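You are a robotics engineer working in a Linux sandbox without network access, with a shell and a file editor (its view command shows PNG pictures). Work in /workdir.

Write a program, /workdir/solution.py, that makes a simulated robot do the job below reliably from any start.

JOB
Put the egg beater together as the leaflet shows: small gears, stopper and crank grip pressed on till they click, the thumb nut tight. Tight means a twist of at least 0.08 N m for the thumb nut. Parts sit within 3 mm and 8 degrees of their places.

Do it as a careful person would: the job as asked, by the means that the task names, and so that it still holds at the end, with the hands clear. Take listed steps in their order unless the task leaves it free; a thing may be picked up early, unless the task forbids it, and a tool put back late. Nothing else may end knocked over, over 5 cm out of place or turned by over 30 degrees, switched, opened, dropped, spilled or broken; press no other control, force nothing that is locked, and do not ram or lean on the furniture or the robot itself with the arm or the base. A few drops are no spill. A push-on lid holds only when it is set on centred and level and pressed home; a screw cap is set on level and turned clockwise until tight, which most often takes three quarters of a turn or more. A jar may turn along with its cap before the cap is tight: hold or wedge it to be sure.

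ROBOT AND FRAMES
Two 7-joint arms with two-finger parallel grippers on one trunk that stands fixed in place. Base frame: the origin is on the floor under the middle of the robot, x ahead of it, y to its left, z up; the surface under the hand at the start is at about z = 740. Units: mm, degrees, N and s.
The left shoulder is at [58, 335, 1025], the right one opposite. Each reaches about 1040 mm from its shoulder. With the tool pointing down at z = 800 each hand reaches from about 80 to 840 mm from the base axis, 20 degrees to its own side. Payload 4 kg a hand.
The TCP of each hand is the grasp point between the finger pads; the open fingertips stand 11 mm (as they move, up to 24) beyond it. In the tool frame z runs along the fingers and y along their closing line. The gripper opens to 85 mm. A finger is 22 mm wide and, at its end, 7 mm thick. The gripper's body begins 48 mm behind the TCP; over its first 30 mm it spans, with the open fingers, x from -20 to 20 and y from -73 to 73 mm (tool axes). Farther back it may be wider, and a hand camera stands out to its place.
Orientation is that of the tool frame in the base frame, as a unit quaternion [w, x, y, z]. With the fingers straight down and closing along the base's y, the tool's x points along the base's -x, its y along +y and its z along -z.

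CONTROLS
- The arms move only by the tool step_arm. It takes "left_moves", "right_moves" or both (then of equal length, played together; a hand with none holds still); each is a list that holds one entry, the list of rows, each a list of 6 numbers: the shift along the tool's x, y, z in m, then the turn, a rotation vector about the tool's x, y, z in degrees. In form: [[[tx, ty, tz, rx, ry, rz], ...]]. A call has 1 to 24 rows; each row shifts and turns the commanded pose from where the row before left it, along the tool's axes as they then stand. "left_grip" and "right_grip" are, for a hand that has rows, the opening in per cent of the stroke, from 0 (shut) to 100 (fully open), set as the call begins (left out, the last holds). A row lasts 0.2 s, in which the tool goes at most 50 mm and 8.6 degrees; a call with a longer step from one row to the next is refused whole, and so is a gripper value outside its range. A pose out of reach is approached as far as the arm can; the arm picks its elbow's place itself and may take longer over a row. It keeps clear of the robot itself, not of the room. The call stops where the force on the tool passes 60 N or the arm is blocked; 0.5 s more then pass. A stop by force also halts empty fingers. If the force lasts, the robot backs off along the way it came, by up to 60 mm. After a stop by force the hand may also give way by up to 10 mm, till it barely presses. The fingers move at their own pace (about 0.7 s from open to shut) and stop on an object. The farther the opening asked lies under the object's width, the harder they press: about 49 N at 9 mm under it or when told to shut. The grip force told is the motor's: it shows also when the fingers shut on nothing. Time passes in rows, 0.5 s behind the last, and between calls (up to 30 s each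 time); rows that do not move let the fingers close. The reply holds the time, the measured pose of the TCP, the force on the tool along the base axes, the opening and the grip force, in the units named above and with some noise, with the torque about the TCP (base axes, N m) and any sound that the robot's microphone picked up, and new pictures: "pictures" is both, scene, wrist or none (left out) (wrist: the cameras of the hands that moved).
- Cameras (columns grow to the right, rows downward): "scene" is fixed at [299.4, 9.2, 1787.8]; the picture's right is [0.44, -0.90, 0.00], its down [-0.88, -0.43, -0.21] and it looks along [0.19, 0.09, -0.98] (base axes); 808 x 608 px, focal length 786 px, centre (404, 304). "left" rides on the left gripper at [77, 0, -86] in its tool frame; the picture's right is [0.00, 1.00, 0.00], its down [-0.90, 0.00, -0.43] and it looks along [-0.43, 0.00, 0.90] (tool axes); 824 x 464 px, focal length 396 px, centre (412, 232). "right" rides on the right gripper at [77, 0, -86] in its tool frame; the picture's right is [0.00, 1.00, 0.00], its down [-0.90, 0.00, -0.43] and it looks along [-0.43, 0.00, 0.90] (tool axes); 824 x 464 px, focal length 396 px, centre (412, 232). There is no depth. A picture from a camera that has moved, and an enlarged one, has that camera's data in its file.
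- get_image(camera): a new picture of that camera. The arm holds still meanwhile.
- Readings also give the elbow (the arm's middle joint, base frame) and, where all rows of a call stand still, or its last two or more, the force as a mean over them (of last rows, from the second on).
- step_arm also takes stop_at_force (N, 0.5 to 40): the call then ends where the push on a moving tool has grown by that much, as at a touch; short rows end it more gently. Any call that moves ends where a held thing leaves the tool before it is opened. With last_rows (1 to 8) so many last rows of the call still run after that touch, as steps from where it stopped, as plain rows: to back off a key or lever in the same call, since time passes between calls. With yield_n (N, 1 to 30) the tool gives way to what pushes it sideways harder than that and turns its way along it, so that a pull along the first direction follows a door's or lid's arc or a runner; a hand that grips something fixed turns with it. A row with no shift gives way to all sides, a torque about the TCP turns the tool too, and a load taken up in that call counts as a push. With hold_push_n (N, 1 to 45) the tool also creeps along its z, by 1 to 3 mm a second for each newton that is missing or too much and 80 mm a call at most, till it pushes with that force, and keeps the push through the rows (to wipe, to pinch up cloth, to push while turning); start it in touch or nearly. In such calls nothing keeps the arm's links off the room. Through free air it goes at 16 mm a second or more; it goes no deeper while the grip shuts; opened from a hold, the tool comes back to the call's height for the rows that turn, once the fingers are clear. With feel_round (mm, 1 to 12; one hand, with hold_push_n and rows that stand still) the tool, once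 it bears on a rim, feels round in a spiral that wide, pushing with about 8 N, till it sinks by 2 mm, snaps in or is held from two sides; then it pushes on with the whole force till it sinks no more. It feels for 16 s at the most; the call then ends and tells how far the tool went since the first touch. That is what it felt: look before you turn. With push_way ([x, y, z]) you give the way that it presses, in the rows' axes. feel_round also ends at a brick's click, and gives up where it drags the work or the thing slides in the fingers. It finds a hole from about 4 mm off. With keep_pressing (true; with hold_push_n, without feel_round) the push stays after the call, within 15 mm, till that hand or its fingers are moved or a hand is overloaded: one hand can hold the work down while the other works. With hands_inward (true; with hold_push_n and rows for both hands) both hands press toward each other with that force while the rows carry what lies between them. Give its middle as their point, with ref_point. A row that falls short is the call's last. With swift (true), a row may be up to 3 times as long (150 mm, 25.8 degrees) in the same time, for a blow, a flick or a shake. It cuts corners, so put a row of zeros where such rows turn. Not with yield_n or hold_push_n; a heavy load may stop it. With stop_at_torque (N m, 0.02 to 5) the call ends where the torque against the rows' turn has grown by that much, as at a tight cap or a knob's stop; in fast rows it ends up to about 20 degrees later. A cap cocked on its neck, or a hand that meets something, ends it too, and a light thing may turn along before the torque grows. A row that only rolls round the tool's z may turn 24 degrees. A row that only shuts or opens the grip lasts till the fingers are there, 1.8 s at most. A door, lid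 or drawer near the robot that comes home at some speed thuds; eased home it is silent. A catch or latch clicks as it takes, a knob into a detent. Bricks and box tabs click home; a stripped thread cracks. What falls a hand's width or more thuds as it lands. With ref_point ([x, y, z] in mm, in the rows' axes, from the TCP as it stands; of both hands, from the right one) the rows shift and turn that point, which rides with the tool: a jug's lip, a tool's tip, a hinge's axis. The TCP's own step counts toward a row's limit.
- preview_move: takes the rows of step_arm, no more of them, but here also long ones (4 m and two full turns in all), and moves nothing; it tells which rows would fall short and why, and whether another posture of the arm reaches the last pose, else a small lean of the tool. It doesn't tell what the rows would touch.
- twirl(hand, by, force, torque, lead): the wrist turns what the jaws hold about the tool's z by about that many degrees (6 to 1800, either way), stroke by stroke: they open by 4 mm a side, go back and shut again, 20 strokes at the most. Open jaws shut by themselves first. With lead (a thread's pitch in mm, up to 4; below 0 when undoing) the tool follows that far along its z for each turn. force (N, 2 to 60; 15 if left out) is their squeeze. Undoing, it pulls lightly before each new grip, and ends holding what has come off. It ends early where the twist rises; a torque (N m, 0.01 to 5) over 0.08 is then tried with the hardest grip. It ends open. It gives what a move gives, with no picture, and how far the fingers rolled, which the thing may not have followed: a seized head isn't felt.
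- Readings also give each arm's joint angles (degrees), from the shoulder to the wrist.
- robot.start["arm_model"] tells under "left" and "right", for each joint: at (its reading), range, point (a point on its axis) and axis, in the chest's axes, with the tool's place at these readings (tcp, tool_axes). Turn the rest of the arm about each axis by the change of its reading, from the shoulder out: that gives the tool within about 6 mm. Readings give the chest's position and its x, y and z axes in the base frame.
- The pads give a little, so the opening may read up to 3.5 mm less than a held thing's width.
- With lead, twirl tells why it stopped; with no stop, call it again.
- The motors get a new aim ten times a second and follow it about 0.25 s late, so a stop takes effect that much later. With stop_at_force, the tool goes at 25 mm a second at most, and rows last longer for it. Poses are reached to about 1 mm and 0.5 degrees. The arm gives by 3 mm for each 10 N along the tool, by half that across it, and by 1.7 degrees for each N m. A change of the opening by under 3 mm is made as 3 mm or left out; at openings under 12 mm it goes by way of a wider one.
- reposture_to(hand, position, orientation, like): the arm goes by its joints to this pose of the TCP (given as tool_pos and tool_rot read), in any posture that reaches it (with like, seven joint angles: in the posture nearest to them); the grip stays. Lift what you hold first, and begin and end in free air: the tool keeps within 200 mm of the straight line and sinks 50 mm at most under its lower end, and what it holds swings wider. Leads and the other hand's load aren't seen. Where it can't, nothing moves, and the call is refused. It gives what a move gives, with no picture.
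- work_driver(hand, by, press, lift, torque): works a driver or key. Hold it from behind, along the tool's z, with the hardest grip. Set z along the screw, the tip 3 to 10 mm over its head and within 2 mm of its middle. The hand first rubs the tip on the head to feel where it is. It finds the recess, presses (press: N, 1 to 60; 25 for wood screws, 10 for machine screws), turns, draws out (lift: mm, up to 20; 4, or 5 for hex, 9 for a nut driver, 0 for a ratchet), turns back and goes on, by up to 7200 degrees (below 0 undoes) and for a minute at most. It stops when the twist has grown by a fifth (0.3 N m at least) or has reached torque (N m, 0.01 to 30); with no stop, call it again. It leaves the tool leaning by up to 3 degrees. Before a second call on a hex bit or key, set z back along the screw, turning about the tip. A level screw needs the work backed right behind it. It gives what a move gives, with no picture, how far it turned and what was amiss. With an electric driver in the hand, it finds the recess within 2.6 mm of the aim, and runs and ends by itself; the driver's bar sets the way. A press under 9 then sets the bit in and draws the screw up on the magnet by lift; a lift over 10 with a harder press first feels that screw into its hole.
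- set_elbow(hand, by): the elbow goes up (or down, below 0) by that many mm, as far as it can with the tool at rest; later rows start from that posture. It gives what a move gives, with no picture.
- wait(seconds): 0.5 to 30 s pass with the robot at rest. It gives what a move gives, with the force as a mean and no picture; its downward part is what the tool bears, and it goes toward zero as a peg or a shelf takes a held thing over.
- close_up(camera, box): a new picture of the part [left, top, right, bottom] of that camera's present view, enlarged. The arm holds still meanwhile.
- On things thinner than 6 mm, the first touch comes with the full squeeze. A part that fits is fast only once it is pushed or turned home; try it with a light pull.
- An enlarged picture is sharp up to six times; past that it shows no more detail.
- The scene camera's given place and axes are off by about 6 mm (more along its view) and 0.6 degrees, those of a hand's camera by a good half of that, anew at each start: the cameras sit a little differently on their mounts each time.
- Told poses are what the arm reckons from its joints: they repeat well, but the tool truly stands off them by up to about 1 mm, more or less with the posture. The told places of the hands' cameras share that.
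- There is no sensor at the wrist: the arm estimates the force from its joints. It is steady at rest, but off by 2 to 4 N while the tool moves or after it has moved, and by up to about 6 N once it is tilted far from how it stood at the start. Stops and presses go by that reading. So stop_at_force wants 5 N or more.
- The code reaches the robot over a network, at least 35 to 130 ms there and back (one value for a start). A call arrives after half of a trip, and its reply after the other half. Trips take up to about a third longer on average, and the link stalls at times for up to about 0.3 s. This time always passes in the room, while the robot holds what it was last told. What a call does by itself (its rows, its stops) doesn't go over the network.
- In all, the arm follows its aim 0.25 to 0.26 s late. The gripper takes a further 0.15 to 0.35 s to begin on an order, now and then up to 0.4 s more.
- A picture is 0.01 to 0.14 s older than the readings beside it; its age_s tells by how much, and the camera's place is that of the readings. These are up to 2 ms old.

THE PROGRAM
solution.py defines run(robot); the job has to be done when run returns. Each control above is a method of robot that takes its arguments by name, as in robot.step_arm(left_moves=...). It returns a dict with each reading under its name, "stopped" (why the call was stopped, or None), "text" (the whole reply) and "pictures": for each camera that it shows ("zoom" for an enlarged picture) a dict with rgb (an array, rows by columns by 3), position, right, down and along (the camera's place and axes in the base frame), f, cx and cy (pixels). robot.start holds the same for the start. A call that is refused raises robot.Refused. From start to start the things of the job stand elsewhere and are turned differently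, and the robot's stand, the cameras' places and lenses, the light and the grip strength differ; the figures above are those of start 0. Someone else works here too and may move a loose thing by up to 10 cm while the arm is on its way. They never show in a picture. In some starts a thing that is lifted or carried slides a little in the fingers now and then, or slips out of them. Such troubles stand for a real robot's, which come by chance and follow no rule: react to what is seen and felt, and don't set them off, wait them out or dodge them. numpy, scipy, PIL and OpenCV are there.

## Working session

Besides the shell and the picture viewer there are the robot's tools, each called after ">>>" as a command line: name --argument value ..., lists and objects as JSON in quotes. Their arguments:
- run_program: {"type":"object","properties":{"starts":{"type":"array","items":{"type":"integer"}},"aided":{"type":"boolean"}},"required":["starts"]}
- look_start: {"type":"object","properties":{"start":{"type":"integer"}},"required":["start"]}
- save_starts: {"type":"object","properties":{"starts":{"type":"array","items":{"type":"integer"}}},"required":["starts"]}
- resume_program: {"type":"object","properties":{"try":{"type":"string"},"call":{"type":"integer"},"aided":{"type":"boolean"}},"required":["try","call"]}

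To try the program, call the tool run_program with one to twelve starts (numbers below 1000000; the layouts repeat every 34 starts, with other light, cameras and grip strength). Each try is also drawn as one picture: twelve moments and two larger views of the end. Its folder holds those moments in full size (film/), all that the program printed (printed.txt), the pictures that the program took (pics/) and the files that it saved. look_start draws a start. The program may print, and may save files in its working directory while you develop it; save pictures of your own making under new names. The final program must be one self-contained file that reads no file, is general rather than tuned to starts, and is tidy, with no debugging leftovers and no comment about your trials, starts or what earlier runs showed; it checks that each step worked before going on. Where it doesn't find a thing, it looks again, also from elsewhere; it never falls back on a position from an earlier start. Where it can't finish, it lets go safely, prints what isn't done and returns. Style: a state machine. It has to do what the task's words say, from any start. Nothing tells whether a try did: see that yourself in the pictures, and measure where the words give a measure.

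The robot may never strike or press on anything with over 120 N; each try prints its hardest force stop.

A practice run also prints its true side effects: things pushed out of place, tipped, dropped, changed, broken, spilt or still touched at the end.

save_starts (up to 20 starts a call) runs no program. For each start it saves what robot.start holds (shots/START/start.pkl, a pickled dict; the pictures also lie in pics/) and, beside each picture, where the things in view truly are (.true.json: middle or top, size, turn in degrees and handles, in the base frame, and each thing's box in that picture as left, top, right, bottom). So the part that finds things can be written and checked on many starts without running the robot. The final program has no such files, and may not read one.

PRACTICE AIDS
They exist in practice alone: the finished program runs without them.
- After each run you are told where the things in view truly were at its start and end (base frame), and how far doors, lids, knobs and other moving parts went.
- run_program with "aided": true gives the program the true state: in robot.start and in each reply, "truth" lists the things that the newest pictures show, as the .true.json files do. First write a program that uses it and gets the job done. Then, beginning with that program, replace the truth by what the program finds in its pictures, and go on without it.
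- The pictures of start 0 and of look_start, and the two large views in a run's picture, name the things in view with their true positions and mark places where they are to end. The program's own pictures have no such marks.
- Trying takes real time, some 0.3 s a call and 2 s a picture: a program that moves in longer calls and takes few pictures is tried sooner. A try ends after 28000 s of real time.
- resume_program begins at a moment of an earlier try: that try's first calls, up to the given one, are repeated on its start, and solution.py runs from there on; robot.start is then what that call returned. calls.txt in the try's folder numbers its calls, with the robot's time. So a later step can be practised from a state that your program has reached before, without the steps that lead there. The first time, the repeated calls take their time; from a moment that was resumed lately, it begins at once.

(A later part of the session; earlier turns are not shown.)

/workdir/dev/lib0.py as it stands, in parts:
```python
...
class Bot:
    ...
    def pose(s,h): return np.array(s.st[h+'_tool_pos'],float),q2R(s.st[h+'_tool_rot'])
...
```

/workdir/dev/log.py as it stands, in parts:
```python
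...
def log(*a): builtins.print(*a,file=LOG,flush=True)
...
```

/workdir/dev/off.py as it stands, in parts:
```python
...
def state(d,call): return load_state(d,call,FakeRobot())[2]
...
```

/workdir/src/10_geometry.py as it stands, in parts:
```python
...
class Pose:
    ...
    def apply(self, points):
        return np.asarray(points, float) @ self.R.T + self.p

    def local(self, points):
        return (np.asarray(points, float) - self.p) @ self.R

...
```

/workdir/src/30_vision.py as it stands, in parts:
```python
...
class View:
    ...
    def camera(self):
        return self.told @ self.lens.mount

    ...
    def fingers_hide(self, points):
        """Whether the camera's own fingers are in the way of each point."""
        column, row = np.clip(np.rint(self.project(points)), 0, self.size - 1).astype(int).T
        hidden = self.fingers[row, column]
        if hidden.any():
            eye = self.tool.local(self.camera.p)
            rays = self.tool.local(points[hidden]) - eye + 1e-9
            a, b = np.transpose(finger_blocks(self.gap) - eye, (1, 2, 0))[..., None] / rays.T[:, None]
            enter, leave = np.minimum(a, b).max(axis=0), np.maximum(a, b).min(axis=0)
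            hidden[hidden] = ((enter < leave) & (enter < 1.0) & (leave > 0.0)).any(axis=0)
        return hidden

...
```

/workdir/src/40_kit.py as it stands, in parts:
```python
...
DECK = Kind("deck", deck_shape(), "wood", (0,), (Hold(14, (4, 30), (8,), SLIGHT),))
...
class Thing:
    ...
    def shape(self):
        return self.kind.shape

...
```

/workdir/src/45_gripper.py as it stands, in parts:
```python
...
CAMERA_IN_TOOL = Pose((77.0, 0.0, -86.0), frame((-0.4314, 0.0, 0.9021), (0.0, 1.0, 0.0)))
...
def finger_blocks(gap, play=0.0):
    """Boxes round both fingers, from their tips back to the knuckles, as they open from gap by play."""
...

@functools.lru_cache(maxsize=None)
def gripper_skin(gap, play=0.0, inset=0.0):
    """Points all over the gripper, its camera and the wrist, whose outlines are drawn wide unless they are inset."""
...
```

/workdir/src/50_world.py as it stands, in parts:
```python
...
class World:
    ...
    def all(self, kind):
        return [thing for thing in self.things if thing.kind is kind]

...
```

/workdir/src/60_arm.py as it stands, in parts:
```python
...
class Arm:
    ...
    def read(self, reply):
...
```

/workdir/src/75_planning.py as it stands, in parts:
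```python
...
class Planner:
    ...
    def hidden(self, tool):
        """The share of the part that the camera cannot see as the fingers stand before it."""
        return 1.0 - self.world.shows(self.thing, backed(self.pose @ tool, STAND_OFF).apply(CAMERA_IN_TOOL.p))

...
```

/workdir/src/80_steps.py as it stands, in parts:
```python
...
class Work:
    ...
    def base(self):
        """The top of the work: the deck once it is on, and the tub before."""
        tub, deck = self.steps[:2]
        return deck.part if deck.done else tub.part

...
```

```bash
cd /workdir && cat src/60_arm.py; cat dev/off.py; cat dev/log.py
```

```text
# ---------------------------------------------------------------------------
# An arm with its gripper and its camera
# ---------------------------------------------------------------------------

STILL = [0.0] * 6
STAND_OFF = 45.0


class Trouble(Exception):
    """A move or a step did not come out as planned."""


class OutOfReach(Trouble):
    pass


def backed(tool, mm):
    return tool.shifted(-mm * tool.axis)


def sweep(start, goal, twist, count):
    """Poses on the straight way from start to goal, the tool rolling by twist on the way."""
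    swing = Rotation.from_matrix(goal.R @ turn(UP, -twist) @ start.R.T).as_rotvec()
    return [start.nudged(share * np.concatenate([goal.p - start.p, swing])).spun(share * twist)
            for share in np.linspace(0.0, 1.0, count + 1)]


def twists(start, goal):
    """The rolls about the tool's axis that lead to the goal: the short way round, then the long way."""
    normal = np.cross(start.axis, goal.axis)
    swung = turn(normal, angle_between(start.axis, goal.axis)) @ start.R if normal.any() else start.R
    short = bearing((swung.T @ goal.R)[:, 0])
    return short, short - math.copysign(360.0, short)


def roof(heights):
    """The lowest concave line over evenly spaced heights."""
    line = np.array(heights, float)
    for i, j in itertools.combinations(range(len(line)), 2):
        line[i:j + 1] = np.maximum(line[i:j + 1], np.linspace(heights[i], heights[j], j - i + 1))
    return line


def row_between(a, b):
    vector = Rotation.from_matrix(a.R.T @ b.R).as_rotvec(degrees=True)
    return [float(v) for v in (*(a.local(b.p) / 1000.0), *vector)]


class Arm:
    UPPER_ARM, FOREARM = 421.0, 314.0
    ELBOW_UP = [0, 20, 0, 80, 0, 80, 0]
    ROWS_A_CALL = 24
    TRAVEL_MARGIN = 18.0
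    LOWEST_FLIGHT = MAT + 62.0
    GIVE_ASIDE = 0.12
    PRESS_FORCES = (11.0, 18.0, 25.0, 32.0, 39.0, 45.0, 45.0)

    def __init__(self, robot, side, world):
        self.robot, self.side, self.world = robot, side, world
        self.outward = 1.0 if side == "left" else -1.0
        self.shoulder = np.array(robot.start["chest position"]) + robot.start["arm_model"][side]["point"][1]
        self.home = Pose((380.0, 520.0 * self.outward, 1070.0), frame(-UP, heading(0.0)))
        self.outstretched = Pose((600.0, 520.0 * self.outward, 1180.0), frame((1.0, 0.0, -0.6), UP))
        self.lens = Lens()
        picture = robot.start["pictures"][side]
        self.picture_size = np.array(picture["rgb"].shape[1::-1], float)
        self.focal_length, self.picture_centre = picture["f"], np.array([picture["cx"], picture["cy"]])
        self.load = None
        self.partner = None
        self.heard_click = False
        self.read(robot.start)

    def read(self, reply):
        w, x, y, z = reply[f"{self.side}_tool_rot"]
        self.tool = Pose(reply[f"{self.side}_tool_pos"], Rotation.from_quat([x, y, z, w]).as_matrix())
        self.gap = float(reply[f"{self.side}_finger_gap"])
        self.joints = np.array(reply[f"{self.side}_joint angles"], float)
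        self.force = np.array(reply[f"{self.side}_contact_force"], float)
        self.twist = float(reply[f"{self.side}_moment"][2])
        self.heard_click |= bool(re.search(r"heard:.*(snap|click)", reply.get("text", "")))
        return reply

    # Reach

    def strain(self, pose):
        """0 for a pose that is easy with the elbow up, 1 at the edge of the arm's reach."""
        out = pose.p - WRIST_TO_TCP * pose.axis - self.shoulder
        span = float(np.linalg.norm(out))
        way = out / span
        along = (self.UPPER_ARM ** 2 - self.FOREARM ** 2 + span ** 2) / (2 * span)
        elbow = along * way + math.sqrt(max(self.UPPER_ARM ** 2 - along ** 2, 0.0)) * unit(UP - way[2] * way)
        wrist_bend = angle_between(out - elbow, pose.axis)
        return max(0.0, (span - 620) / 105, (380 - span) / 100, (wrist_bend - 92) / 20, (200 - out[0]) / 100)

    def can_follow(self, poses):
        rows = [row_between(a, b) for a, b in zip([self.tool] + poses, poses)]
        try:
            reply = self.robot.preview_move(**{f"{self.side}_moves": [rows]})
        except self.robot.Refused:
            return False
        return "fall short" not in reply["text"]

    # Moves

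    def step(self, rows, **options):
        """Run rows, in as many calls as they need; stop at the first call that is stopped."""
        if "opening" in options:
            options[f"{self.side}_grip"] = float(np.clip(100.0 * options.pop("opening") / STROKE, 0.0, 100.0))
        for first in range(0, len(rows), self.ROWS_A_CALL):
            batch = {f"{self.side}_moves": [rows[first:first + self.ROWS_A_CALL]]}
            reply = self.read(self.robot.step_arm(**batch, **options))
            if reply["stopped"]:
                break
        return reply

    def follow(self, poses, stride=45.0, **options):
        """Go straight from pose to pose, pausing at sharp corners."""
        rows, last, way = [], self.tool, None
        for pose in poses:
            if pose.distance(last) > 5.0:
                if way is not None and angle_between(way, pose.p - last.p) > 45:
                    rows.append(STILL)
                way = pose.p - last.p
            count = max(1, math.ceil(max(pose.distance(last) / stride, pose.angle(last) / 8.4)))
            stops = [last.towards(pose, k / count) for k in range(count + 1)]
            rows += [row_between(a, b) for a, b in zip(stops, stops[1:])]
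            last = pose
        return self.step(rows, **options)

    def go(self, poses, stride=45.0, **options):
        """Follow poses through free air, and make sure of arriving."""
        for path in (poses, poses[-1:]):
            stopped = self.follow(path, stride, **options)["stopped"]
            if stopped:
                raise Trouble(f"the {self.side} arm was {stopped}")
            if self.tool.distance(poses[-1]) < 6.0 and self.tool.angle(poses[-1]) < 4.0:
                return
            if self.tool.distance(poses[-1]) > 25.0 or self.tool.angle(poses[-1]) > 10.0:
                break
        raise OutOfReach(f"the {self.side} arm fell short")

    def settle(self, goal):
        """Take out what is left of the way to a pose."""
        for _ in range(3):
            if self.tool.distance(goal) > 0.3 or self.tool.angle(goal) > 0.3:
                self.go([goal], 10.0)

    def touch(self, goal, stride, force):
        """Go slowly towards a pose till something pushes back; tell whether it did."""
        return bool(self.follow([goal], stride, stop_at_force=force)["stopped"])

    def bear_down(self, rows, force, **options):
        """Run rows while the tool pushes straight down."""
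        return self.step(rows, hold_push_n=force, push_way=(self.tool.R.T @ -UP).tolist(), **options)

    def press(self, further=0.0):
        """Push down harder and harder till something clicks, if need be some mm further still, and ease off.

        The arm bends aside under the load, and is steered against that, so as not to tip the work.
        """
        touch, calm = self.tool, self.force

        def push(force):
            aim = touch.p + self.GIVE_ASIDE * (self.force - calm)
            self.bear_down([row_between(self.tool, Pose((*aim[:2], self.tool.p[2]), touch.R))] + [STILL] * 4, force)

        for most in self.PRESS_FORCES:
            push(most)
            if self.heard_click:
                break
        if further and not self.heard_click:
            self.follow([self.tool.raised(-further)], 0.5)
        for force in (*np.arange(most - 9.0, 5.0, -9.0), 2.0, 2.0):
            push(float(force))

    def set_gap(self, opening):
        self.step([STILL], opening=opening)

    def withdraw(self):
        self.follow([backed(self.tool, STAND_OFF)], 10.0)

    def skin(self):
        """Points all over the gripper and what it holds."""
        skin = gripper_skin(round(self.gap))
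        return skin if self.load is None else np.vstack([skin, self.load.hull])

    def route(self, start, goal, twist, skin):
        """Corners of a way that rises as far as it must to clear what lies between."""
        count = int(np.clip(max(goal.distance(start) / 35, abs(twist) / 20, goal.angle(start) / 20), 2, 16))
        poses = sweep(start, goal, twist, count)
        rises = np.array([max(0.0, self.LOWEST_FLIGHT - pose.apply(skin)[:, 2].min()) for pose in poses])
        blocked = np.arange(count + 1)
        while len(blocked) and rises.max() < 320:
            room = self.world.clearance([poses[k].raised(rises[k]) for k in blocked], skin, (), self.TRAVEL_MARGIN)
            blocked = blocked[room < self.TRAVEL_MARGIN]
            rises[blocked] += 12.0
        padded = np.pad(rises, 1)
        rises = roof(np.maximum(rises, 0.6 * np.maximum(padded[:-2], padded[2:])))
        return [pose.raised(rise) for pose, rise in zip(poses, rises)] + [goal]

    def find_route(self, goal, onward, skin):
        spare_roll = [goal.spun(12.0), goal.spun(-12.0)] if onward else []
        for twist in twists(self.tool, goal):
            path = self.route(self.tool, goal, twist, skin)
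            if self.can_follow(path + spare_roll + list(onward)):
                return path
        return None

    def travel(self, goal, onward=(), opening=None):
        """Go to a pose in free air, in a posture from which the onward poses are in reach too."""
        self.partner.go_home()
        skin, options = self.skin(), {}
        if opening is not None:
            skin, options = np.vstack([skin, gripper_skin(round(opening))]), {"opening": opening}
        path = self.find_route(goal, onward, skin)
        if path is None:
            self.go_home(tidy=True)
            path = self.find_route(goal, onward, skin)
        if path is None:
            raise OutOfReach(f"the {self.side} arm finds no way")
        self.go(path, 45.0 if self.load is None else 32.0, **options)

    def go_home(self, tidy=False):
        """Leave the work free, and straighten out a posture that has drifted."""
        if self.tool.distance(self.home) > 10.0 or self.tool.angle(self.home) > 5.0:
            path = self.find_route(self.home, (), self.skin())
            if path is None:
                self.follow([self.tool.raised(max(self.home.p[2] - self.tool.p[2], 1.0))])
            else:
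                self.go(path)
        if tidy or self.tool.distance(self.home) > 10.0 or np.abs(self.joints[[2, 4]]).max() > 45.0:
            if not self.reposture(self.home):
                self.reposture(self.outstretched)
                self.reposture(self.home)
        if self.tool.distance(self.home) > 10.0:
            raise OutOfReach(f"the {self.side} arm cannot get home")

    def reposture(self, pose):
        """Go to a pose by the joints, ending with the elbow up; tell whether a way was found."""
        x, y, z, w = Rotation.from_matrix(pose.R).as_quat().tolist()
        for _ in range(3):
            with contextlib.suppress(self.robot.Refused):
                self.read(self.robot.reposture_to(hand=self.side, position=pose.p.tolist(),
                                                  orientation=[w, x, y, z], like=self.ELBOW_UP))
                return True
        return False

    # Pictures

    def look(self, point=None, radius=None):
        """A picture from the hand's camera: all of it, or enlarged round a point."""
        if point is None:
            picture = self.robot.get_image(camera=self.side)["pictures"][self.side]
        else:
            picture = self.robot.close_up(camera=self.side, box=self.box_round(point, radius))["pictures"]["zoom"]
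        return View(picture, self.lens, self.tool, self.gap)

    def box_round(self, point, radius):
        size = self.picture_size
        q = (self.tool @ CAMERA_IN_TOOL @ self.lens.mount).local(point)
        scale = self.focal_length / max(q[2], 20.0)
        half = size / 2 * np.clip(2 * radius * scale / size[1], 1 / 6, 1.0)
        middle = np.clip(self.picture_centre + scale * q[:2], half, size - half)
        return [int(round(v)) for v in (*(middle - half), *(middle + half))]
# offline: exec(open('/workdir/dev/off.py').read())
OFFLINE=True
exec(open('/workdir/dev/vt.py').read()); load_all(); load('dev/log.py')
class FakeRobot:
    Refused=RuntimeError
    def __init__(s,n=0): s.start=pickle.load(open(f'/workdir/shots/{n%34}/start.pkl','rb'))
def rundir(n,s=None): return sorted(glob.glob(f'/workdir/runs/{n:03d}_start{"*" if s is None else s}'))[0]
def state(d,call): return load_state(d,call,FakeRobot())[2]
def show(views,things,out='/workdir/v/a.png',cols=2,scale=1.0,tol=0.3): mont([draw(v,[(t.shape,t.pose) for t in things],tol) for v in views],out,cols,scale,[v.n for v in views])
import re
def stock(d):
    l=Loader(open(d+'/stock.pkl','rb')); l.robot=FakeRobot(); l.folder=d; job=l.load()[2]
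    for m in list(re.finditer(r'fit (deck|whisk stand) v\[(.*?)\] L',open(d+'/log.txt').read())):
        th=job.world.the(KINDS[m[1]]); V=[load_view(d,n) for n in eval(m[2])]; lens=job.arms[V[0].side=='right'].lens
        for v in V: v.lens=lens
        th.pose=calibrate(th.shape,Pose((*th.pose.p[:2],759 if th.kind is DECK else 748)).spun(th.pose.yaw),V)[0]
    return job
def cases(kinds=None,runs=(14,)):
    for d in sorted(sum([glob.glob(f'/workdir/runs/{r:03d}_*') for r in runs],[])):
        if not os.path.exists(d+'/parts.pkl'): continue
        job=stock(d)
        for name,t,ns in pickle.load(open(d+'/parts.pkl','rb')):
            if kinds is None or KINDS[name] in kinds:
                V=[load_view(d,n) for n in ns]
                for v in V: v.lens=job.arms[v.side=='right'].lens
                yield d,job,KINDS[name],t,V


# ---- dev: logging
import pickle, time, builtins, io, sys, os, traceback
LOG=open('log.txt','w') if 'OFFLINE' not in globals() else sys.stdout; T0=time.time(); CALLS=[0]; TRUTH={}; NV=[0]; STOP_AFTER=None
np.set_printoptions(precision=2,suppress=True,linewidth=220)
def log(*a): builtins.print(*a,file=LOG,flush=True)
def pack(v): return dict(jpg=cv2.imencode('.png',v.rgb)[1],told=(v.told.p,v.told.R),f=v.f,centre=v.centre,tool=(v.tool.p,v.tool.R),gap=v.gap,side=getattr(v,'side',None),mount=(v.lens.mount.p,v.lens.mount.R),cast=v.lens.cast)
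def ps(p): return f"{p.p} t{p.tilt:.1f}@{bearing(p.axis):.0f} y{p.yaw:.1f}"
KINDS={k.name:k for k in (MAT_KIND,LEAFLET,STAND,TUB,DECK,WHISK,GEAR,GEARED_WHISK,STOPPER,WHEEL,COLLAR,NUT,GRIP,PLATE)}
SHAPES={id(k.shape):k for k in KINDS.values()}
class Spy:
    def __init__(s,r): s._r=r; s.start=r.start; s.Refused=r.Refused
    def __getattr__(s,n):
        f=getattr(s._r,n)
        def call(**k):
            CALLS[0]+=1
            try: r=f(**k)
            except s.Refused as e: log(f'   #{CALLS[0]} {n} REFUSED {e}'); raise
            if 'truth' in r and r.get('pictures'): TRUTH['now']=r['truth']
            opts={a:b for a,b in k.items() if not a.endswith('_moves') and a not in('position','orientation','like','push_way','hand','ref_point')}
            if n not in('preview_move','get_image','close_up'):
                side=k.get('hand') or ('left' if 'left_moves' in k else 'right')
                extra=[l for l in r['text'].split('\n') if l.strip() and not l.startswith(('left_','right_','time','chest','truth')) and 'joints allow' not in l]
                if (opts and list(opts.values())!=[100.0] and n!='reposture_to') or r['stopped'] or extra:
                    log(f"   #{CALLS[0]} {n} {side[0]} { {a[:9]:(round(b,1) if isinstance(b,float) else b) for a,b in opts.items()} } -> {np.array(r[side+'_tool_pos'])} F{np.array(r[side+'_contact_force'])} M{np.array(r[side+'_moment'])} gap {r[side+'_finger_gap']} g{r[side+'_grasp_force']}",'STOP '+r['stopped'].split(': ')[-1][:70] if r['stopped'] and 'as was asked' not in r['stopped'] else 'TOUCH' if r['stopped'] else '',' / '.join(l for l in extra if not l.startswith('stopped in row'))[:200])
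            elif n=='preview_move' and 'fall short' in r['text']: log(f'   #{CALLS[0]} preview short')
            return r
        return call
class Saver(pickle.Pickler):
    def persistent_id(s,o):
        if isinstance(o,Kind): return ('kind',o.name)
        if isinstance(o,Spy): return ('robot',)
        if isinstance(o,BaseException): return ('class','Trouble')
        if isinstance(o,Grasp): return ('grasp',)+next((k.name,i) for k in KINDS.values() if k.holds and o.hold in k.holds for i,g in enumerate(grasps(k)) if g is o)
        if isinstance(o,View): return ('view',o.n,o.lens)
        if isinstance(o,type) and globals().get(o.__name__) is o and o.__name__ not in('Rotation',): return ('class',o.__name__)
class Loader(pickle.Unpickler):
    def persistent_load(s,i):
        if i[0]=='kind': return KINDS[i[1]]
        if i[0]=='robot': return s.robot
        if i[0]=='grasp': return grasps(KINDS[i[1]])[i[2]]
        if i[0]=='class': return globals()[i[1]]
        if i[0]=='view': return load_view(s.folder,i[1],i[2])
def load_view(folder,n,lens=None):
    path=f'{folder}/v{n:03d}.pkl'
    while not os.path.exists(path): folder=open(folder+'/parent.txt').read(); path=f'{folder}/v{n:03d}.pkl'
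    d=pickle.load(open(path,'rb')); R=d['told'][1]
    if lens is None: lens=Lens(); lens.mount=Pose(*d['mount']); lens.cast=d['cast']
    v=View(dict(rgb=cv2.imdecode(d['jpg'],1),right=R[:,0],down=R[:,1],along=R[:,2],position=d['told'][0],f=d['f'],cx=d['centre'][0]+.5,cy=d['centre'][1]+.5),lens,Pose(*d['tool']),d['gap']); v.n=n; v.side=d['side']; v.truth=d.get('truth'); return v
class FakeStart: start=pickle.load(open('/workdir/shots/0/start.pkl','rb'))
def load_state(folder,call,robot):
    l=Loader(open(f'{folder}/s{call:04d}.pkl','rb')); l.robot=robot; l.folder=folder
    name,nv,job=l.load()
    job.__dict__.setdefault('crank_settings',0); job.__dict__.setdefault('looked_over',False)
    for s in job.work.steps:
        if s.__dict__.pop('fastened',False): setattr(s,'tight' if s.fastening=='screw' else 'engaged',True)
    for a in job.arms: a.force=np.zeros(3); a.outstretched=Arm(FakeStart,a.side,job.world).outstretched
    return name,nv,job
_look=Arm.look
def look(self,*a,**k):
    v=_look(self,*a,**k); NV[0]+=1; v.n=NV[0]; v.side=self.side
    pickle.dump(dict(pack(v),truth=TRUTH.get('now')),open(f'v{v.n:03d}.pkl','wb')); return v
Arm.look=look
QUIET=[1 if 'OFFLINE' in globals() else 0]
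def spy_on(name,text):
    f=globals()[name]
    def g(*a,**k):
        QUIET[0]+=1
        try: r=f(*a,**k)
        finally: QUIET[0]-=1
        if not QUIET[0]: log('   '+name,text(r,*a,**k))
        return r
    globals()[name]=g
def gdesc(g): t=g.holding[0]; return f"{'S' if t.angle(g.taking[0])>1 else ''}w{g.hold.width}{'b' if g.hold.from_below else ''}L{angle_between(t.axis,UP if g.hold.from_below else -UP)*(-1 if t.R[2,0]<0 else 1):.0f}"
def vs(views): return 'v'+','.join(str(v.n) for v in views[:4])
for _n in('fit','fit_closely'): spy_on(_n,lambda r,shape,pose,views,reach,freedom=FREE,*a,**k: f"{SHAPES[id(shape)].name} {vs(views)} f{freedom.shape[1]} {ps(r[0])} d{r[0].p-pose.p} a{r[0].angle(pose):.1f} ok {r[1]:.2f}")
spy_on('fit_held',lambda r,shape,pose,view: f"{SHAPES[id(shape)].name} {vs([view])} {ps(r[0])} d{r[0].p-pose.p} a{angle_between(r[0].axis,pose.axis):.1f} ok {r[1]:.2f}")
spy_on('recognise',lambda r,kind,near,spread,views,*a,**k: f"{kind.name} {vs(views)} {r[1]:.2f} {r[0] and ps(r[0].pose)}")
spy_on('find_large',lambda r,kind,*a,**k: f"{kind.name} {r[1]:.2f} {ps(r[0].pose)}")
spy_on('find_parts',lambda r,kind,*a,**k: f"{kind.name} {[(ps(t.pose),round(m,2)) for t,m in r]}")
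spy_on('calibrate',lambda r,shape,pose,views: f"{ps(r[0])} {r[1]:.2f} mount {views[0].lens.mount.p} {np.degrees(Rotation.from_matrix(views[0].lens.mount.R).as_rotvec())}")
def _state(name):
    f=getattr(Assembly,name)
    def g(self,*a):
        extra=''
        if name=='pick': p=self.plan; extra=f"{p.arm.side} cost {p.cost:.1f} {gdesc(p.grasp)} relay {self.relaying} way {p.way_out} tool-tilt {angle_between((self.part.pose@p.taking).axis,-UP):.0f}"
        if name=='recover': extra='TROUBLE '+str(self.trouble)[:200]+' at '+' '.join(f'{f.name}:{f.lineno}' for f in traceback.extract_tb(self.trouble.__traceback__)[1:] if f.name!='g')
        if name=='judge': extra=f'offset {np.array(self.work.offset(self.step))} tilt {self.part.pose.tilt:.1f} engaged {self.step.engaged} tight {self.step.tight}'
        log(f"== {name} @{CALLS[0]} t{time.time()-T0:.0f}",self.step.name if self.step else '',extra,*a)
        if not os.path.exists(f's{CALLS[0]:04d}.pkl'): Saver(open(f's{CALLS[0]:04d}.pkl','wb')).dump((name,NV[0],self))
        if STOP_AFTER and name=='next_step' and any(s.done and STOP_AFTER in s.name for s in self.work.steps): return None
        return f(self,*a)
    g.raw=f; g.__name__=name; setattr(Assembly,name,g)
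for _n in 'survey calibrate look_afresh take_stock next_step search_seat locate choose_grasp sight_tub pick lay_down carry align set_down press tighten check judge review finish recover look_it_over set_crank sight_crank leave_in_place'.split():
    if hasattr(Assembly,_n): _state(_n)
def quiet_method(cls,name,text):
    f=getattr(cls,name)
    def g(self,*a,**k):
        QUIET[0]+=1
        try: r=f(self,*a,**k)
        finally: QUIET[0]-=1
        t=text(self,r,*a)
        if t and not QUIET[0]: log('   '+name,t)
        return r
    setattr(cls,name,g)
quiet_method(Work,'track_crank',lambda s,r,*a: s.step_for(WHEEL).done and f'{s.crank_turn():.1f}')
quiet_method(Lookout,'still_shows',lambda s,r,t: f'{t.kind.name} {r}')
_height=Assembly.height
def height(self):
    h=_height(self); log(f'   height {h:.2f}'); return h
Assembly.height=height
def run(robot):
    try: Assembly(Spy(robot)).run()
    except Exception: log(traceback.format_exc()); builtins.print(traceback.format_exc()[-300:])
    log('real',time.time()-T0)
```

```bash
cd /workdir && cat src/40_kit.py | sed -n 1,221p; grep -n "def \|^class " src/20_shapes.py src/10_geometry.py
```

```text
# ---------------------------------------------------------------------------
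# The kit and what stands round it
# ---------------------------------------------------------------------------

TABLE = 740.0
MAT_THICKNESS = 8.0
MAT = TABLE + MAT_THICKNESS
MAT_HALF = np.array([170.0, 367.5])
WHISK_X = 44.0
FILLER = (69.0, -40.0)
CRANK_LENGTH = 58.0
DECK_OVER_TUB = 85.0
THREAD_PITCH = 1.25


def mat_shape():
    shape = Shape(180)
    shape.rounded_outline(*MAT_HALF, 20, MAT_THICKNESS, 60)
    shape.block((*-MAT_HALF, 0), (*MAT_HALF, MAT_THICKNESS))
    return shape


def leaflet_shape():
    """The leaflet leans back from its foot, which lies along y."""
    shape = Shape(360)
    corners = [(0, -210, 2.4), (0, 210, 2.4), (150, 210, 262), (150, -210, 262)]
    for a, b in zip(corners, corners[1:] + corners[:1]):
        shape.line(a, b, 40)
    for step in range(12):
        shape.block((12.5 * step - 3, -215, 22 * step), (200, 215, 22 * step + 26), opaque=False)
    return shape


def stand_shape():
    shape = Shape(180)
    shape.outline(rectangle(80, 30), 69, 24)
    shape.outline(rectangle(80, 30), 63.5, 8)
    shape.block((-80, -30, 63.5), (80, 30, 69))
    shape.block((-80, -34, 0), (80, 34, 6))
    for side in (-1, 1):
        shape.bore(21.1, 63.5, 69, (40 * side, 0), 40)
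        shape.block((76 * side - 4, -30, 0), (76 * side + 4, 30, 63.5))
    return shape


def tub_shape():
    shape = Shape(180)
    shape.rounded_outline(85, 55, 15, 78.5, 20)
    shape.rounded_outline(82.6, 52.6, 12.6, 78.5, 20)
    shape.rounded_outline(80, 50, 10, 0.3, 20)
    for side in (-1, 1):
        shape.block((-85, 53.7 * side - 1.3, 0), (85, 53.7 * side + 1.3, 80), opaque=False)
        shape.block((83.7 * side - 1.3, -55, 0), (83.7 * side + 1.3, 55, 80), opaque=False)
    return shape


def plate_shape():
    """The deck's bare plate, which shows whatever is built on it. The origin is the middle of the top face."""
    shape = Shape(360)
    shape.outline(rectangle(87, 60), 0, 24)
    shape.outline(rectangle(87, 60), -4.8, 12)
    shape.block((-87, -60, -4.8), (87, 60, 0))
    return shape


def deck_shape():
    shape = plate_shape()
    shape.block((-80, -50, -11), (80, 50, -4.8), opaque=False)
    for side in (-1, 1):
        shape.bore(21, -4.8, 0, (WHISK_X * side, 0), 40)
    shape.bore(7.9, -4.8, 0, FILLER, 20)
    shape.lathe([(12, 0), (12, 4)], count=24, flank=2)
    shape.lathe([(7, 4), (7, 30.7), (6, 31.7)], count=20, rims=(1, 2), flank=8)
    shape.lathe([(4, 31.7), (4, 40.7), (3, 41.7)], count=12, rims=(2,), flank=3)
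    return shape


def whisk_shape(spin_period=0):
    """The origin is under the flange; the stub points along z."""
    shape = Shape(spin_period)
    shape.lathe([(18.5, -5), (20.35, -3), (20.35, 0), (23.95, 0), (23.95, 3.7)], rims=(0, 1, 3, 4), count=48, flank=2)
    shape.lathe([(4, 3.7), (4, 15), (3, 16)], count=16, rims=(1, 2), flank=6)
    shape.lathe([(1.9, -58), (1.9, -5)], rims=(), flank=20)
    shape.bulk([(6, -62), (13, -54), (13, -26), (11, -19), (6, -10)])
    return shape


def with_gear(shape, z):
    shape.cog(12, 12.05, 15.64, 3.9, 2.35, z, z + 12.4)
    shape.bore(4.4, z, z + 12.4, count=32)
    return shape


def stopper_shape():
    shape = Shape()
    shape.lathe([(5.9, 0), (7.6, 1.7), (7.6, 5), (12, 5), (12, 17), (11, 18)], rims=(0, 1, 3, 4))
    return shape


def wheel_shape():
    """The crank points along x."""
    shape = Shape(360)
    shape.cog(26, 28.17, 31.68, 4.3, 2.3, 0, 10.85)
    shape.lathe([(14.9, 10.85), (14.9, 18.9)], flank=2)
    shape.bore(7.41, 0, 18.9, count=32)
    shape.block((10, -6.7, 14.5), (65.8, 6.7, 18))
    for z in (14.5, 18):
        shape.line((65.8, -6.7, z), (65.8, 6.7, z), 4)
        for y in (-6.7, 6.7):
            shape.line((15, y, z), (65.8, y, z), 12)
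    shape.lathe([(4, 18), (4, 31.85), (3, 32.85)], at=(CRANK_LENGTH, 0), count=16, rims=(1, 2), flank=4)
    return shape


def collar_shape():
    shape = Shape()
    shape.lathe([(12.3, 0), (13, 0.7), (13, 6.35), (12.3, 7.05)], rims=(1, 2), flank=3)
    shape.bore(7.5, 0, 7.05, count=40)
    return shape


def nut_shape():
    shape = Shape()
    shape.lathe([(15.05, 0), (15.05, 13.5), (13.05, 15.5)], flank=3)
    shape.bore(4.5, 0, 13, mouths=(0,))
    return shape


def grip_shape():
    """The bored, narrow end is at the origin."""
    shape = Shape()
    shape.lathe([(8.4, 0), (9.03, 0.65), (9.08, 14.7), (10.3, 23.4), (11.52, 32.1), (9.5, 34.1)],
                rims=(1, 4, 5), count=32, flank=6)
    shape.bore(4.36, 0, 15, mouths=(0,))
    return shape


@dataclass(frozen=True, eq=False)
class Hold:
    """A round stretch of a part that the pads can take; they come along the axis to one of some depths.

    An endwise hold has the pads on the part's two ends instead, and its depths count from the axis.
    """
    width: float
    span: tuple
    depths: tuple
    leans: tuple = tuple(range(-90, 91, 10))
    penalty: float = 0.0
    from_below: bool = False
    endwise: bool = False

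    def fills(self, gap):
        return self.width - 7.0 < gap < self.width + 3.0


@dataclass(frozen=True, eq=False)
class Kind:
    """A sort of thing; rests are the tilts at which it lies by itself on a flat top."""
    name: str
    shape: Shape
    colours: str = ""
    rests: tuple = (0,)
    holds: tuple = ()


def end_hold(low, high, depths=(5, 1.5, -2)):
    return Hold(round(high - low), (low, high), depths, penalty=2.0, endwise=True)


SLIGHT = tuple(range(-40, 41, 10))
LOW_WHISK_HOLDS = (Hold(48, (0, 3.7), (-5,), penalty=3.0),
                   Hold(48, (0, 3.7), (8.5,), penalty=3.0, from_below=True),
                   Hold(26, (-50, -26), (-26, -36), (-90, -75, -60, 60, 75, 90), 2.5, from_below=True))

MAT_KIND = Kind("mat", mat_shape())
LEAFLET = Kind("leaflet", leaflet_shape())
STAND = Kind("whisk stand", stand_shape())
TUB = Kind("tub", tub_shape())
PLATE = Kind("deck plate", plate_shape())
DECK = Kind("deck", deck_shape(), "wood", (0,), (Hold(14, (4, 30), (8,), SLIGHT),))
WHISK = Kind("whisk", whisk_shape(), "wood", (79,),
             (Hold(8, (4, 15), (5.2,)), *LOW_WHISK_HOLDS, end_hold(-5, 3.7, (-13.5,))))
GEAR = Kind("small gear", with_gear(Shape(30), 0), "red", (0,), (Hold(31, (0, 12), (2, 5)),))
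GEARED_WHISK = Kind("whisk with its gear", with_gear(whisk_shape(30), 4), "wood red", (79, 130),
                    (Hold(31, (4, 16), (6, 9)), *LOW_WHISK_HOLDS))
STOPPER = Kind("stopper", stopper_shape(), "yellow", (0, 90),
               (Hold(24, (5, 17), (6.6, 10)), Hold(24, (5, 17), (16, 13, 21), penalty=1.0, from_below=True),
                end_hold(0, 18)))
WHEEL = Kind("crank wheel", wheel_shape(), "red", (0,),
             (Hold(30, (11, 19), (12.2,), SLIGHT), Hold(63, (0, 11), (2.5, 5), SLIGHT, 0.6)))
COLLAR = Kind("collar", collar_shape(), "grey", (0,), (Hold(26, (0.7, 6.4), (1.3, 2.6)),))
NUT = Kind("thumb nut", nut_shape(), "grey", (0, 90),
           (Hold(30, (0, 13.5), (3, 6)), Hold(30, (0, 13.5), (12, 9, 18), penalty=1.0, from_below=True),
            end_hold(0, 15.5)))
GRIP = Kind("crank grip", grip_shape(), "wood", (86, 0),
            (Hold(23, (28, 32), (16, 21)), Hold(23, (20, 28), (32.5,), penalty=1.0, from_below=True), end_hold(0, 34)))


@dataclass(eq=False)
class Thing:
    kind: Kind
    pose: Pose
    built_in: bool = False

    @property
    def shape(self):
        return self.kind.shape

    @property
    def hull(self):
        return self.pose.apply(self.shape.hull)

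    @property
    def pieces(self):
        return [self.pose.apply(piece) for piece in self.shape.pieces]

    @property
    def middle(self):
        return self.pose.apply(self.shape.middle)
src/20_shapes.py:7:def rectangle(half_x, half_y):
src/20_shapes.py:11:def ring(radius, z, count):
src/20_shapes.py:16:def box_skin(low, high, spacing):
src/20_shapes.py:23:def excess_distance(*excesses):
src/20_shapes.py:29:def off_axis(q, at=(0.0, 0.0)):
src/20_shapes.py:34:class Shape:
src/20_shapes.py:39:    def __init__(self, spin_period=0.0):
src/20_shapes.py:50:    def add_edges(self, points, tangents):
src/20_shapes.py:54:    def circle(self, radius, z, at=(0.0, 0.0), count=40):
src/20_shapes.py:58:    def line(self, a, b, count):
src/20_shapes.py:63:    def outline(self, corners, z, count):
src/20_shapes.py:67:    def rounded_outline(self, half_x, half_y, corner, z, count):
src/20_shapes.py:75:    def bulk(self, profile, at=(0.0, 0.0)):
src/20_shapes.py:82:    def lathe(self, profile, at=(0.0, 0.0), count=40, rims=None, flank=5):
src/20_shapes.py:95:    def block(self, low, high, opaque=True):
src/20_shapes.py:104:    def bore(self, radius, z0, z1, at=(0.0, 0.0), count=24, mouths=(0, 1)):
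src/20_shapes.py:110:    def cog(self, teeth, root, tip, root_width, tip_width, z0, z1):
src/20_shapes.py:124:        def solid(q):
src/20_shapes.py:130:    def hull(self):
src/20_shapes.py:135:    def core(self):
src/20_shapes.py:144:    def middle(self):
src/20_shapes.py:148:    def radius(self):
src/20_shapes.py:151:    def misfit(self, a, b):
src/20_shapes.py:158:    def alike(self, a, b, slack):
src/20_shapes.py:162:    def contains(self, q):
src/20_shapes.py:170:    def distance(self, q):
src/20_shapes.py:181:    def hides(self, points, eye):
src/20_shapes.py:189:    def edges(self, eye):
src/20_shapes.py:202:    def contour(self, eye, count=None):
src/10_geometry.py:20:def unit(v):
src/10_geometry.py:25:def turn(axis, degrees):
src/10_geometry.py:30:def heading(degrees):
src/10_geometry.py:34:def bearing(v):
src/10_geometry.py:38:def angle_between(a, b):
src/10_geometry.py:42:def wrap(degrees, period=360.0):
src/10_geometry.py:46:def frame(z, x_hint=(1.0, 0.0, 0.0)):
src/10_geometry.py:56:class Pose:
src/10_geometry.py:59:    def __init__(self, p=(0.0, 0.0, 0.0), R=None):
src/10_geometry.py:63:    def __matmul__(self, other):
src/10_geometry.py:66:    def inverse(self):
src/10_geometry.py:69:    def apply(self, points):
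src/10_geometry.py:72:    def local(self, points):
src/10_geometry.py:75:    def shifted(self, offset):
src/10_geometry.py:78:    def raised(self, mm):
src/10_geometry.py:81:    def nudged(self, step):
src/10_geometry.py:85:    def spun(self, degrees):
src/10_geometry.py:88:    def towards(self, other, share):
src/10_geometry.py:92:    def distance(self, other):
src/10_geometry.py:95:    def angle(self, other):
src/10_geometry.py:99:    def axis(self):
src/10_geometry.py:103:    def tilt(self):
src/10_geometry.py:107:    def yaw(self):
```

```bash
cd /workdir && sed -n 34,66p src/20_shapes.py; sed -n 186,210p src/20_shapes.py; cat tr.sh lg.sh; ./lg.sh 030 21 "crank grip" 40 200 | cut -c1-200 | head -60
```

```text
class Shape:
    """A thing's model in its own frame, z along its axis."""

    SIGHT_STEPS = np.concatenate([[0.8, 1.5], np.arange(2.5, 30, 1.5), np.arange(30, 90, 3.0)])

    def __init__(self, spin_period=0.0):
        self.spin_period = spin_period
        self.points = np.zeros((0, 3))
        self.tangents = np.zeros((0, 3))
        self.cones = []
        self.solids = []
        self.hollows = []
        self.boxes = []
        self.drums = []
        self.pieces = []

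    def add_edges(self, points, tangents):
        self.points = np.vstack([self.points, points])
        self.tangents = np.vstack([self.tangents, unit(tangents)])

    def circle(self, radius, z, at=(0.0, 0.0), count=40):
        spokes = ring(1.0, 0.0, count)
        self.add_edges(radius * spokes + (*at, z), np.cross(UP, spokes))

    def line(self, a, b, count):
        a, b = np.array(a, float), np.array(b, float)
        share = (np.arange(count)[:, None] + 0.5) / count
        self.add_edges(a + share * (b - a), np.tile(b - a, (count, 1)))

    def outline(self, corners, z, count):
        for a, b in zip(corners, np.roll(corners, -1, axis=0)):
            self.line((*a, z), (*b, z), count)

        hidden[hidden] = self.contains(np.moveaxis(trails, 0, -1)).any(axis=0)
        return hidden

    def edges(self, eye):
        """Creases and the limbs of round flanks for an eye there, and which of them exist."""
        if not self.cones:
            return self.points, self.tangents, np.ones(len(self.points), bool)
        x, y, radius, z, slope = np.tile(np.array(self.cones), (2, 1)).T
        side = np.repeat([1.0, -1.0], len(self.cones))
        cosine = (radius + slope * (eye[2] - z)) / np.maximum(np.hypot(eye[0] - x, eye[1] - y), 1e-6)
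        a = np.arctan2(eye[1] - y, eye[0] - x) + side * np.arccos(np.clip(cosine, -1, 1))
        limbs = np.column_stack([x + radius * np.cos(a), y + radius * np.sin(a), z])
        along = unit(np.column_stack([slope * np.cos(a), slope * np.sin(a), np.ones(len(a))]))
        return (np.vstack([self.points, limbs]), np.vstack([self.tangents, along]),
                np.concatenate([np.ones(len(self.points), bool), np.abs(cosine) < 0.9]))

    def contour(self, eye, count=None):
        """The edge points that an eye there sees, and their directions; with a count, of a sample of that size."""
        points, tangents, exist = self.edges(eye)
        picked = np.flatnonzero(exist)
        if count is not None and len(picked) > count:
            picked = picked[(np.arange(count) * len(picked) / count).astype(int)]
        picked = picked[~self.hides(points[picked], eye)]
        return points[picked], tangents[picked]

#!/bin/bash
# tr.sh RUN [starts]: troubles and odd judgements
r=$(printf %03d $1); shift
for d in $(if [ $# -gt 0 ]; then for s in "$@"; do echo /workdir/runs/${r}_start$s; done; else ls -d /workdir/runs/${r}_*; fi); do echo "# ${d##*start} $(tail -1 $d/log.txt | cut -c1-9) $(tail -1 $d/printed.txt | cut -c1-60)"
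grep "TROUBLE\|Error\|REFUSED" $d/log.txt | sed -E 's/== recover //; s/ t[0-9]+ / /; s/TROUBLE/:/; s/; the commanded pose is now the measured one//; s/ (pressed (on|in)|on the (post|tub)|in its hole)//; s/was stopped in row/stop/' | cut -c1-150 | head -${N:-4}; done
#!/bin/bash
# lg.sh run start [from-pattern] [n lines] [width]
f=/workdir/runs/$(printf %03d $1)_start$2/log.txt
sed -n "/${3:-next_step}/,\$p" $f | sed -E 's/\[ +/[/g; s/ +/ /g; s/ M\[[^]]*\]//; s/step_arm //; s/fit_closely/fc/; s/ t0.0@-?[0-9]+//; s/([0-9]\.[0-9])[0-9]/\1/g; s/; the commanded pose.*//; s/ g[0-9.]+ / /; s/(left|right)_grip?/g/' | grep -v '^== \(next_step\|choose_grasp\|carry\|set_down\)\|preview short' | uniq | head -${4:-100} | cut -c1-${5:-170}sed: can't read /workdir/runs/024_start21/log.txt: No such file or directory
```

```bash
cd /workdir && cat > /tmp/e1.py <<'EOF'
import sys; sys.path.insert(0,'dev'); from sub import sub
sub('src/45_gripper.py','''@functools.lru_cache(maxsize=None)
def gripper_skin(''','''def behind_fingers(eye, points, gap):
    """Whether the fingers are between an eye and each of some points."""
    rays = points - eye + 1e-9
    a, b = np.transpose(finger_blocks(gap) - eye, (1, 2, 0))[..., None] / rays.T[:, None]
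    enter, leave = np.minimum(a, b).max(axis=0), np.maximum(a, b).min(axis=0)
    return ((enter < leave) & (enter < 1.0) & (leave > 0.0)).any(axis=0)


@functools.lru_cache(maxsize=None)
def gripper_skin(''')
sub('src/30_vision.py','''            eye = self.tool.local(self.camera.p)
            rays = self.tool.local(points[hidden]) - eye + 1e-9
            a, b = np.transpose(finger_blocks(self.gap) - eye, (1, 2, 0))[..., None] / rays.T[:, None]
            enter, leave = np.minimum(a, b).max(axis=0), np.maximum(a, b).min(axis=0)
            hidden[hidden] = ((enter < leave) & (enter < 1.0) & (leave > 0.0)).any(axis=0)
''','''            hidden[hidden] = behind_fingers(self.tool.local(self.camera.p), self.tool.local(points[hidden]), self.gap)
''')
sub('src/60_arm.py','''    def look(self, point=None, radius=None):''','''    def would_see(self, points, tool, gap):
        """The share of some points that the camera shows past the fingers, with the tool at a pose."""
        points = tool.local(points)
        q = CAMERA_IN_TOOL.local(points)
        framed = np.all(self.focal_length * np.abs(q[:, :2]) < q[:, 2:] * self.picture_size / 2, axis=1)
        return float(np.mean(framed & ~behind_fingers(CAMERA_IN_TOOL.p, points, gap)))

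    def look(self, point=None, radius=None):''')
EOF
python3 /tmp/e1.py
cat > /tmp/t1.py <<'EOF'
exec(open('/workdir/dev/off.py').read())
rows=[]
for d in sorted(glob.glob('/workdir/runs/030_*')+glob.glob('/workdir/runs/029_*')):
    txt=open(d+'/log.txt').read().split('\n')
    for i,l in enumerate(txt):
        m=re.match(r'== align @(\d+) t\d+ (.*)',l)
        if not m or 'deck on' in l: continue
        for l2 in txt[i+1:i+8]:
            m2=re.match(r'\s+fit deck v(\d+) f4 .* ok ([\d.]+)',l2)
            if m2:
                try: job=state(d,int(m[1]))
                except Exception as e: break
                arm=job.arm
                pts=job.work.base.pose.apply(DECK.shape.points)
                rows.append((round(arm.would_see(pts,arm.tool,arm.gap),2),float(m2[2]),d[-12:],m[2][:14]))
                break
rows.sort()
for r in rows[:30]: print(r)
print(len(rows),np.median([r[0] for r in rows]))
print([r for r in rows if r[1]<0.7])
EOF
python3 /tmp/t1.py
```

```text
(0.09, 0.0, 's/029_start2', 'crank grip pre')
(0.09, 0.0, 's/029_start2', 'crank grip pre')
(0.09, 1.0, '/030_start21', 'first whisk in')
(0.1, 0.0, '/030_start21', 'crank grip pre')
(0.1, 0.0, 's/029_start2', 'crank grip pre')
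(0.13, 0.0, '/030_start21', 'crank grip pre')
(0.14, 0.37, '/030_start21', 'crank grip pre')
(0.14, 0.37, '/030_start21', 'crank grip pre')
(0.14, 0.47, 's/029_start6', 'crank grip pre')
(0.14, 0.53, 's/029_start6', 'crank grip pre')
(0.15, 0.0, '/030_start21', 'crank grip pre')
(0.15, 0.33, '/030_start21', 'crank grip pre')
(0.16, 0.0, '/030_start21', 'crank grip pre')
(0.18, 0.98, '/030_start22', 'second whisk i')
(0.2, 0.78, 's/029_start7', 'stopper presse')
(0.21, 0.87, '/030_start21', 'stopper presse')
(0.21, 1.0, '/030_start12', 'second whisk i')
(0.22, 0.77, 's/029_start2', 'stopper presse')
(0.23, 0.83, 's/029_start7', 'second whisk i')
(0.23, 0.97, 's/030_start9', 'second whisk i')
(0.25, 0.83, '/029_start45', 'stopper presse')
(0.25, 0.97, '/030_start24', 'second whisk i')
(0.27, 0.63, '/030_start24', 'stopper presse')
(0.27, 0.96, '/029_start28', 'second small g')
(0.28, 0.97, '/029_start25', 'stopper presse')
(0.31, 0.94, 's/029_start6', 'first whisk in')
(0.31, 0.95, '/030_start13', 'first whisk in')
(0.32, 0.91, 's/029_start2', 'first whisk in')
(0.32, 0.94, '/030_start14', 'stopper presse')
(0.32, 0.97, 's/029_start7', 'stopper presse')
197 0.72
[(0.09, 0.0, 's/029_start2', 'crank grip pre'), (0.09, 0.0, 's/029_start2', 'crank grip pre'), (0.1, 0.0, '/030_start21', 'crank grip pre'), (0.1, 0.0, 's/029_start2', 'crank grip pre'), (0.13, 0.0, '/030_start21', 'crank grip pre'), (0.14, 0.37, '/030_start21', 'crank grip pre'), (0.14, 0.37, '/030_start21', 'crank grip pre'), (0.14, 0.47, 's/029_start6', 'crank grip pre'), (0.14, 0.53, 's/029_start6', 'crank grip pre'), (0.15, 0.0, '/030_start21', 'crank grip pre'), (0.15, 0.33, '/030_start21', 'crank grip pre'), (0.16, 0.0, '/030_start21', 'crank grip pre'), (0.27, 0.63, '/030_start24', 'stopper presse'), (0.39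, 0.68, '/030_start12', 'stopper presse'), (0.42, 0.68, '/030_start14', 'second small g'), (0.43, 0.61, '/030_start19', 'stopper presse'), (0.44, 0.68, '/029_start18', 'second small g'), (0.5, 0.59, '/030_start19', 'stopper presse'), (0.72, 0.42, '/029_start18', 'stopper presse'), (0.75, 0.51, '/029_start18', 'stopper presse'), (0.79, 0.46, '/029_start45', 'thumb nut tigh'), (0.81, 0.62, '/029_start45', 'thumb nut tigh'), (0.84, 0.51, '/029_start25', 'crank grip pre'), (0.97, 0.65, '/029_start25', 'crank grip pre')]
```

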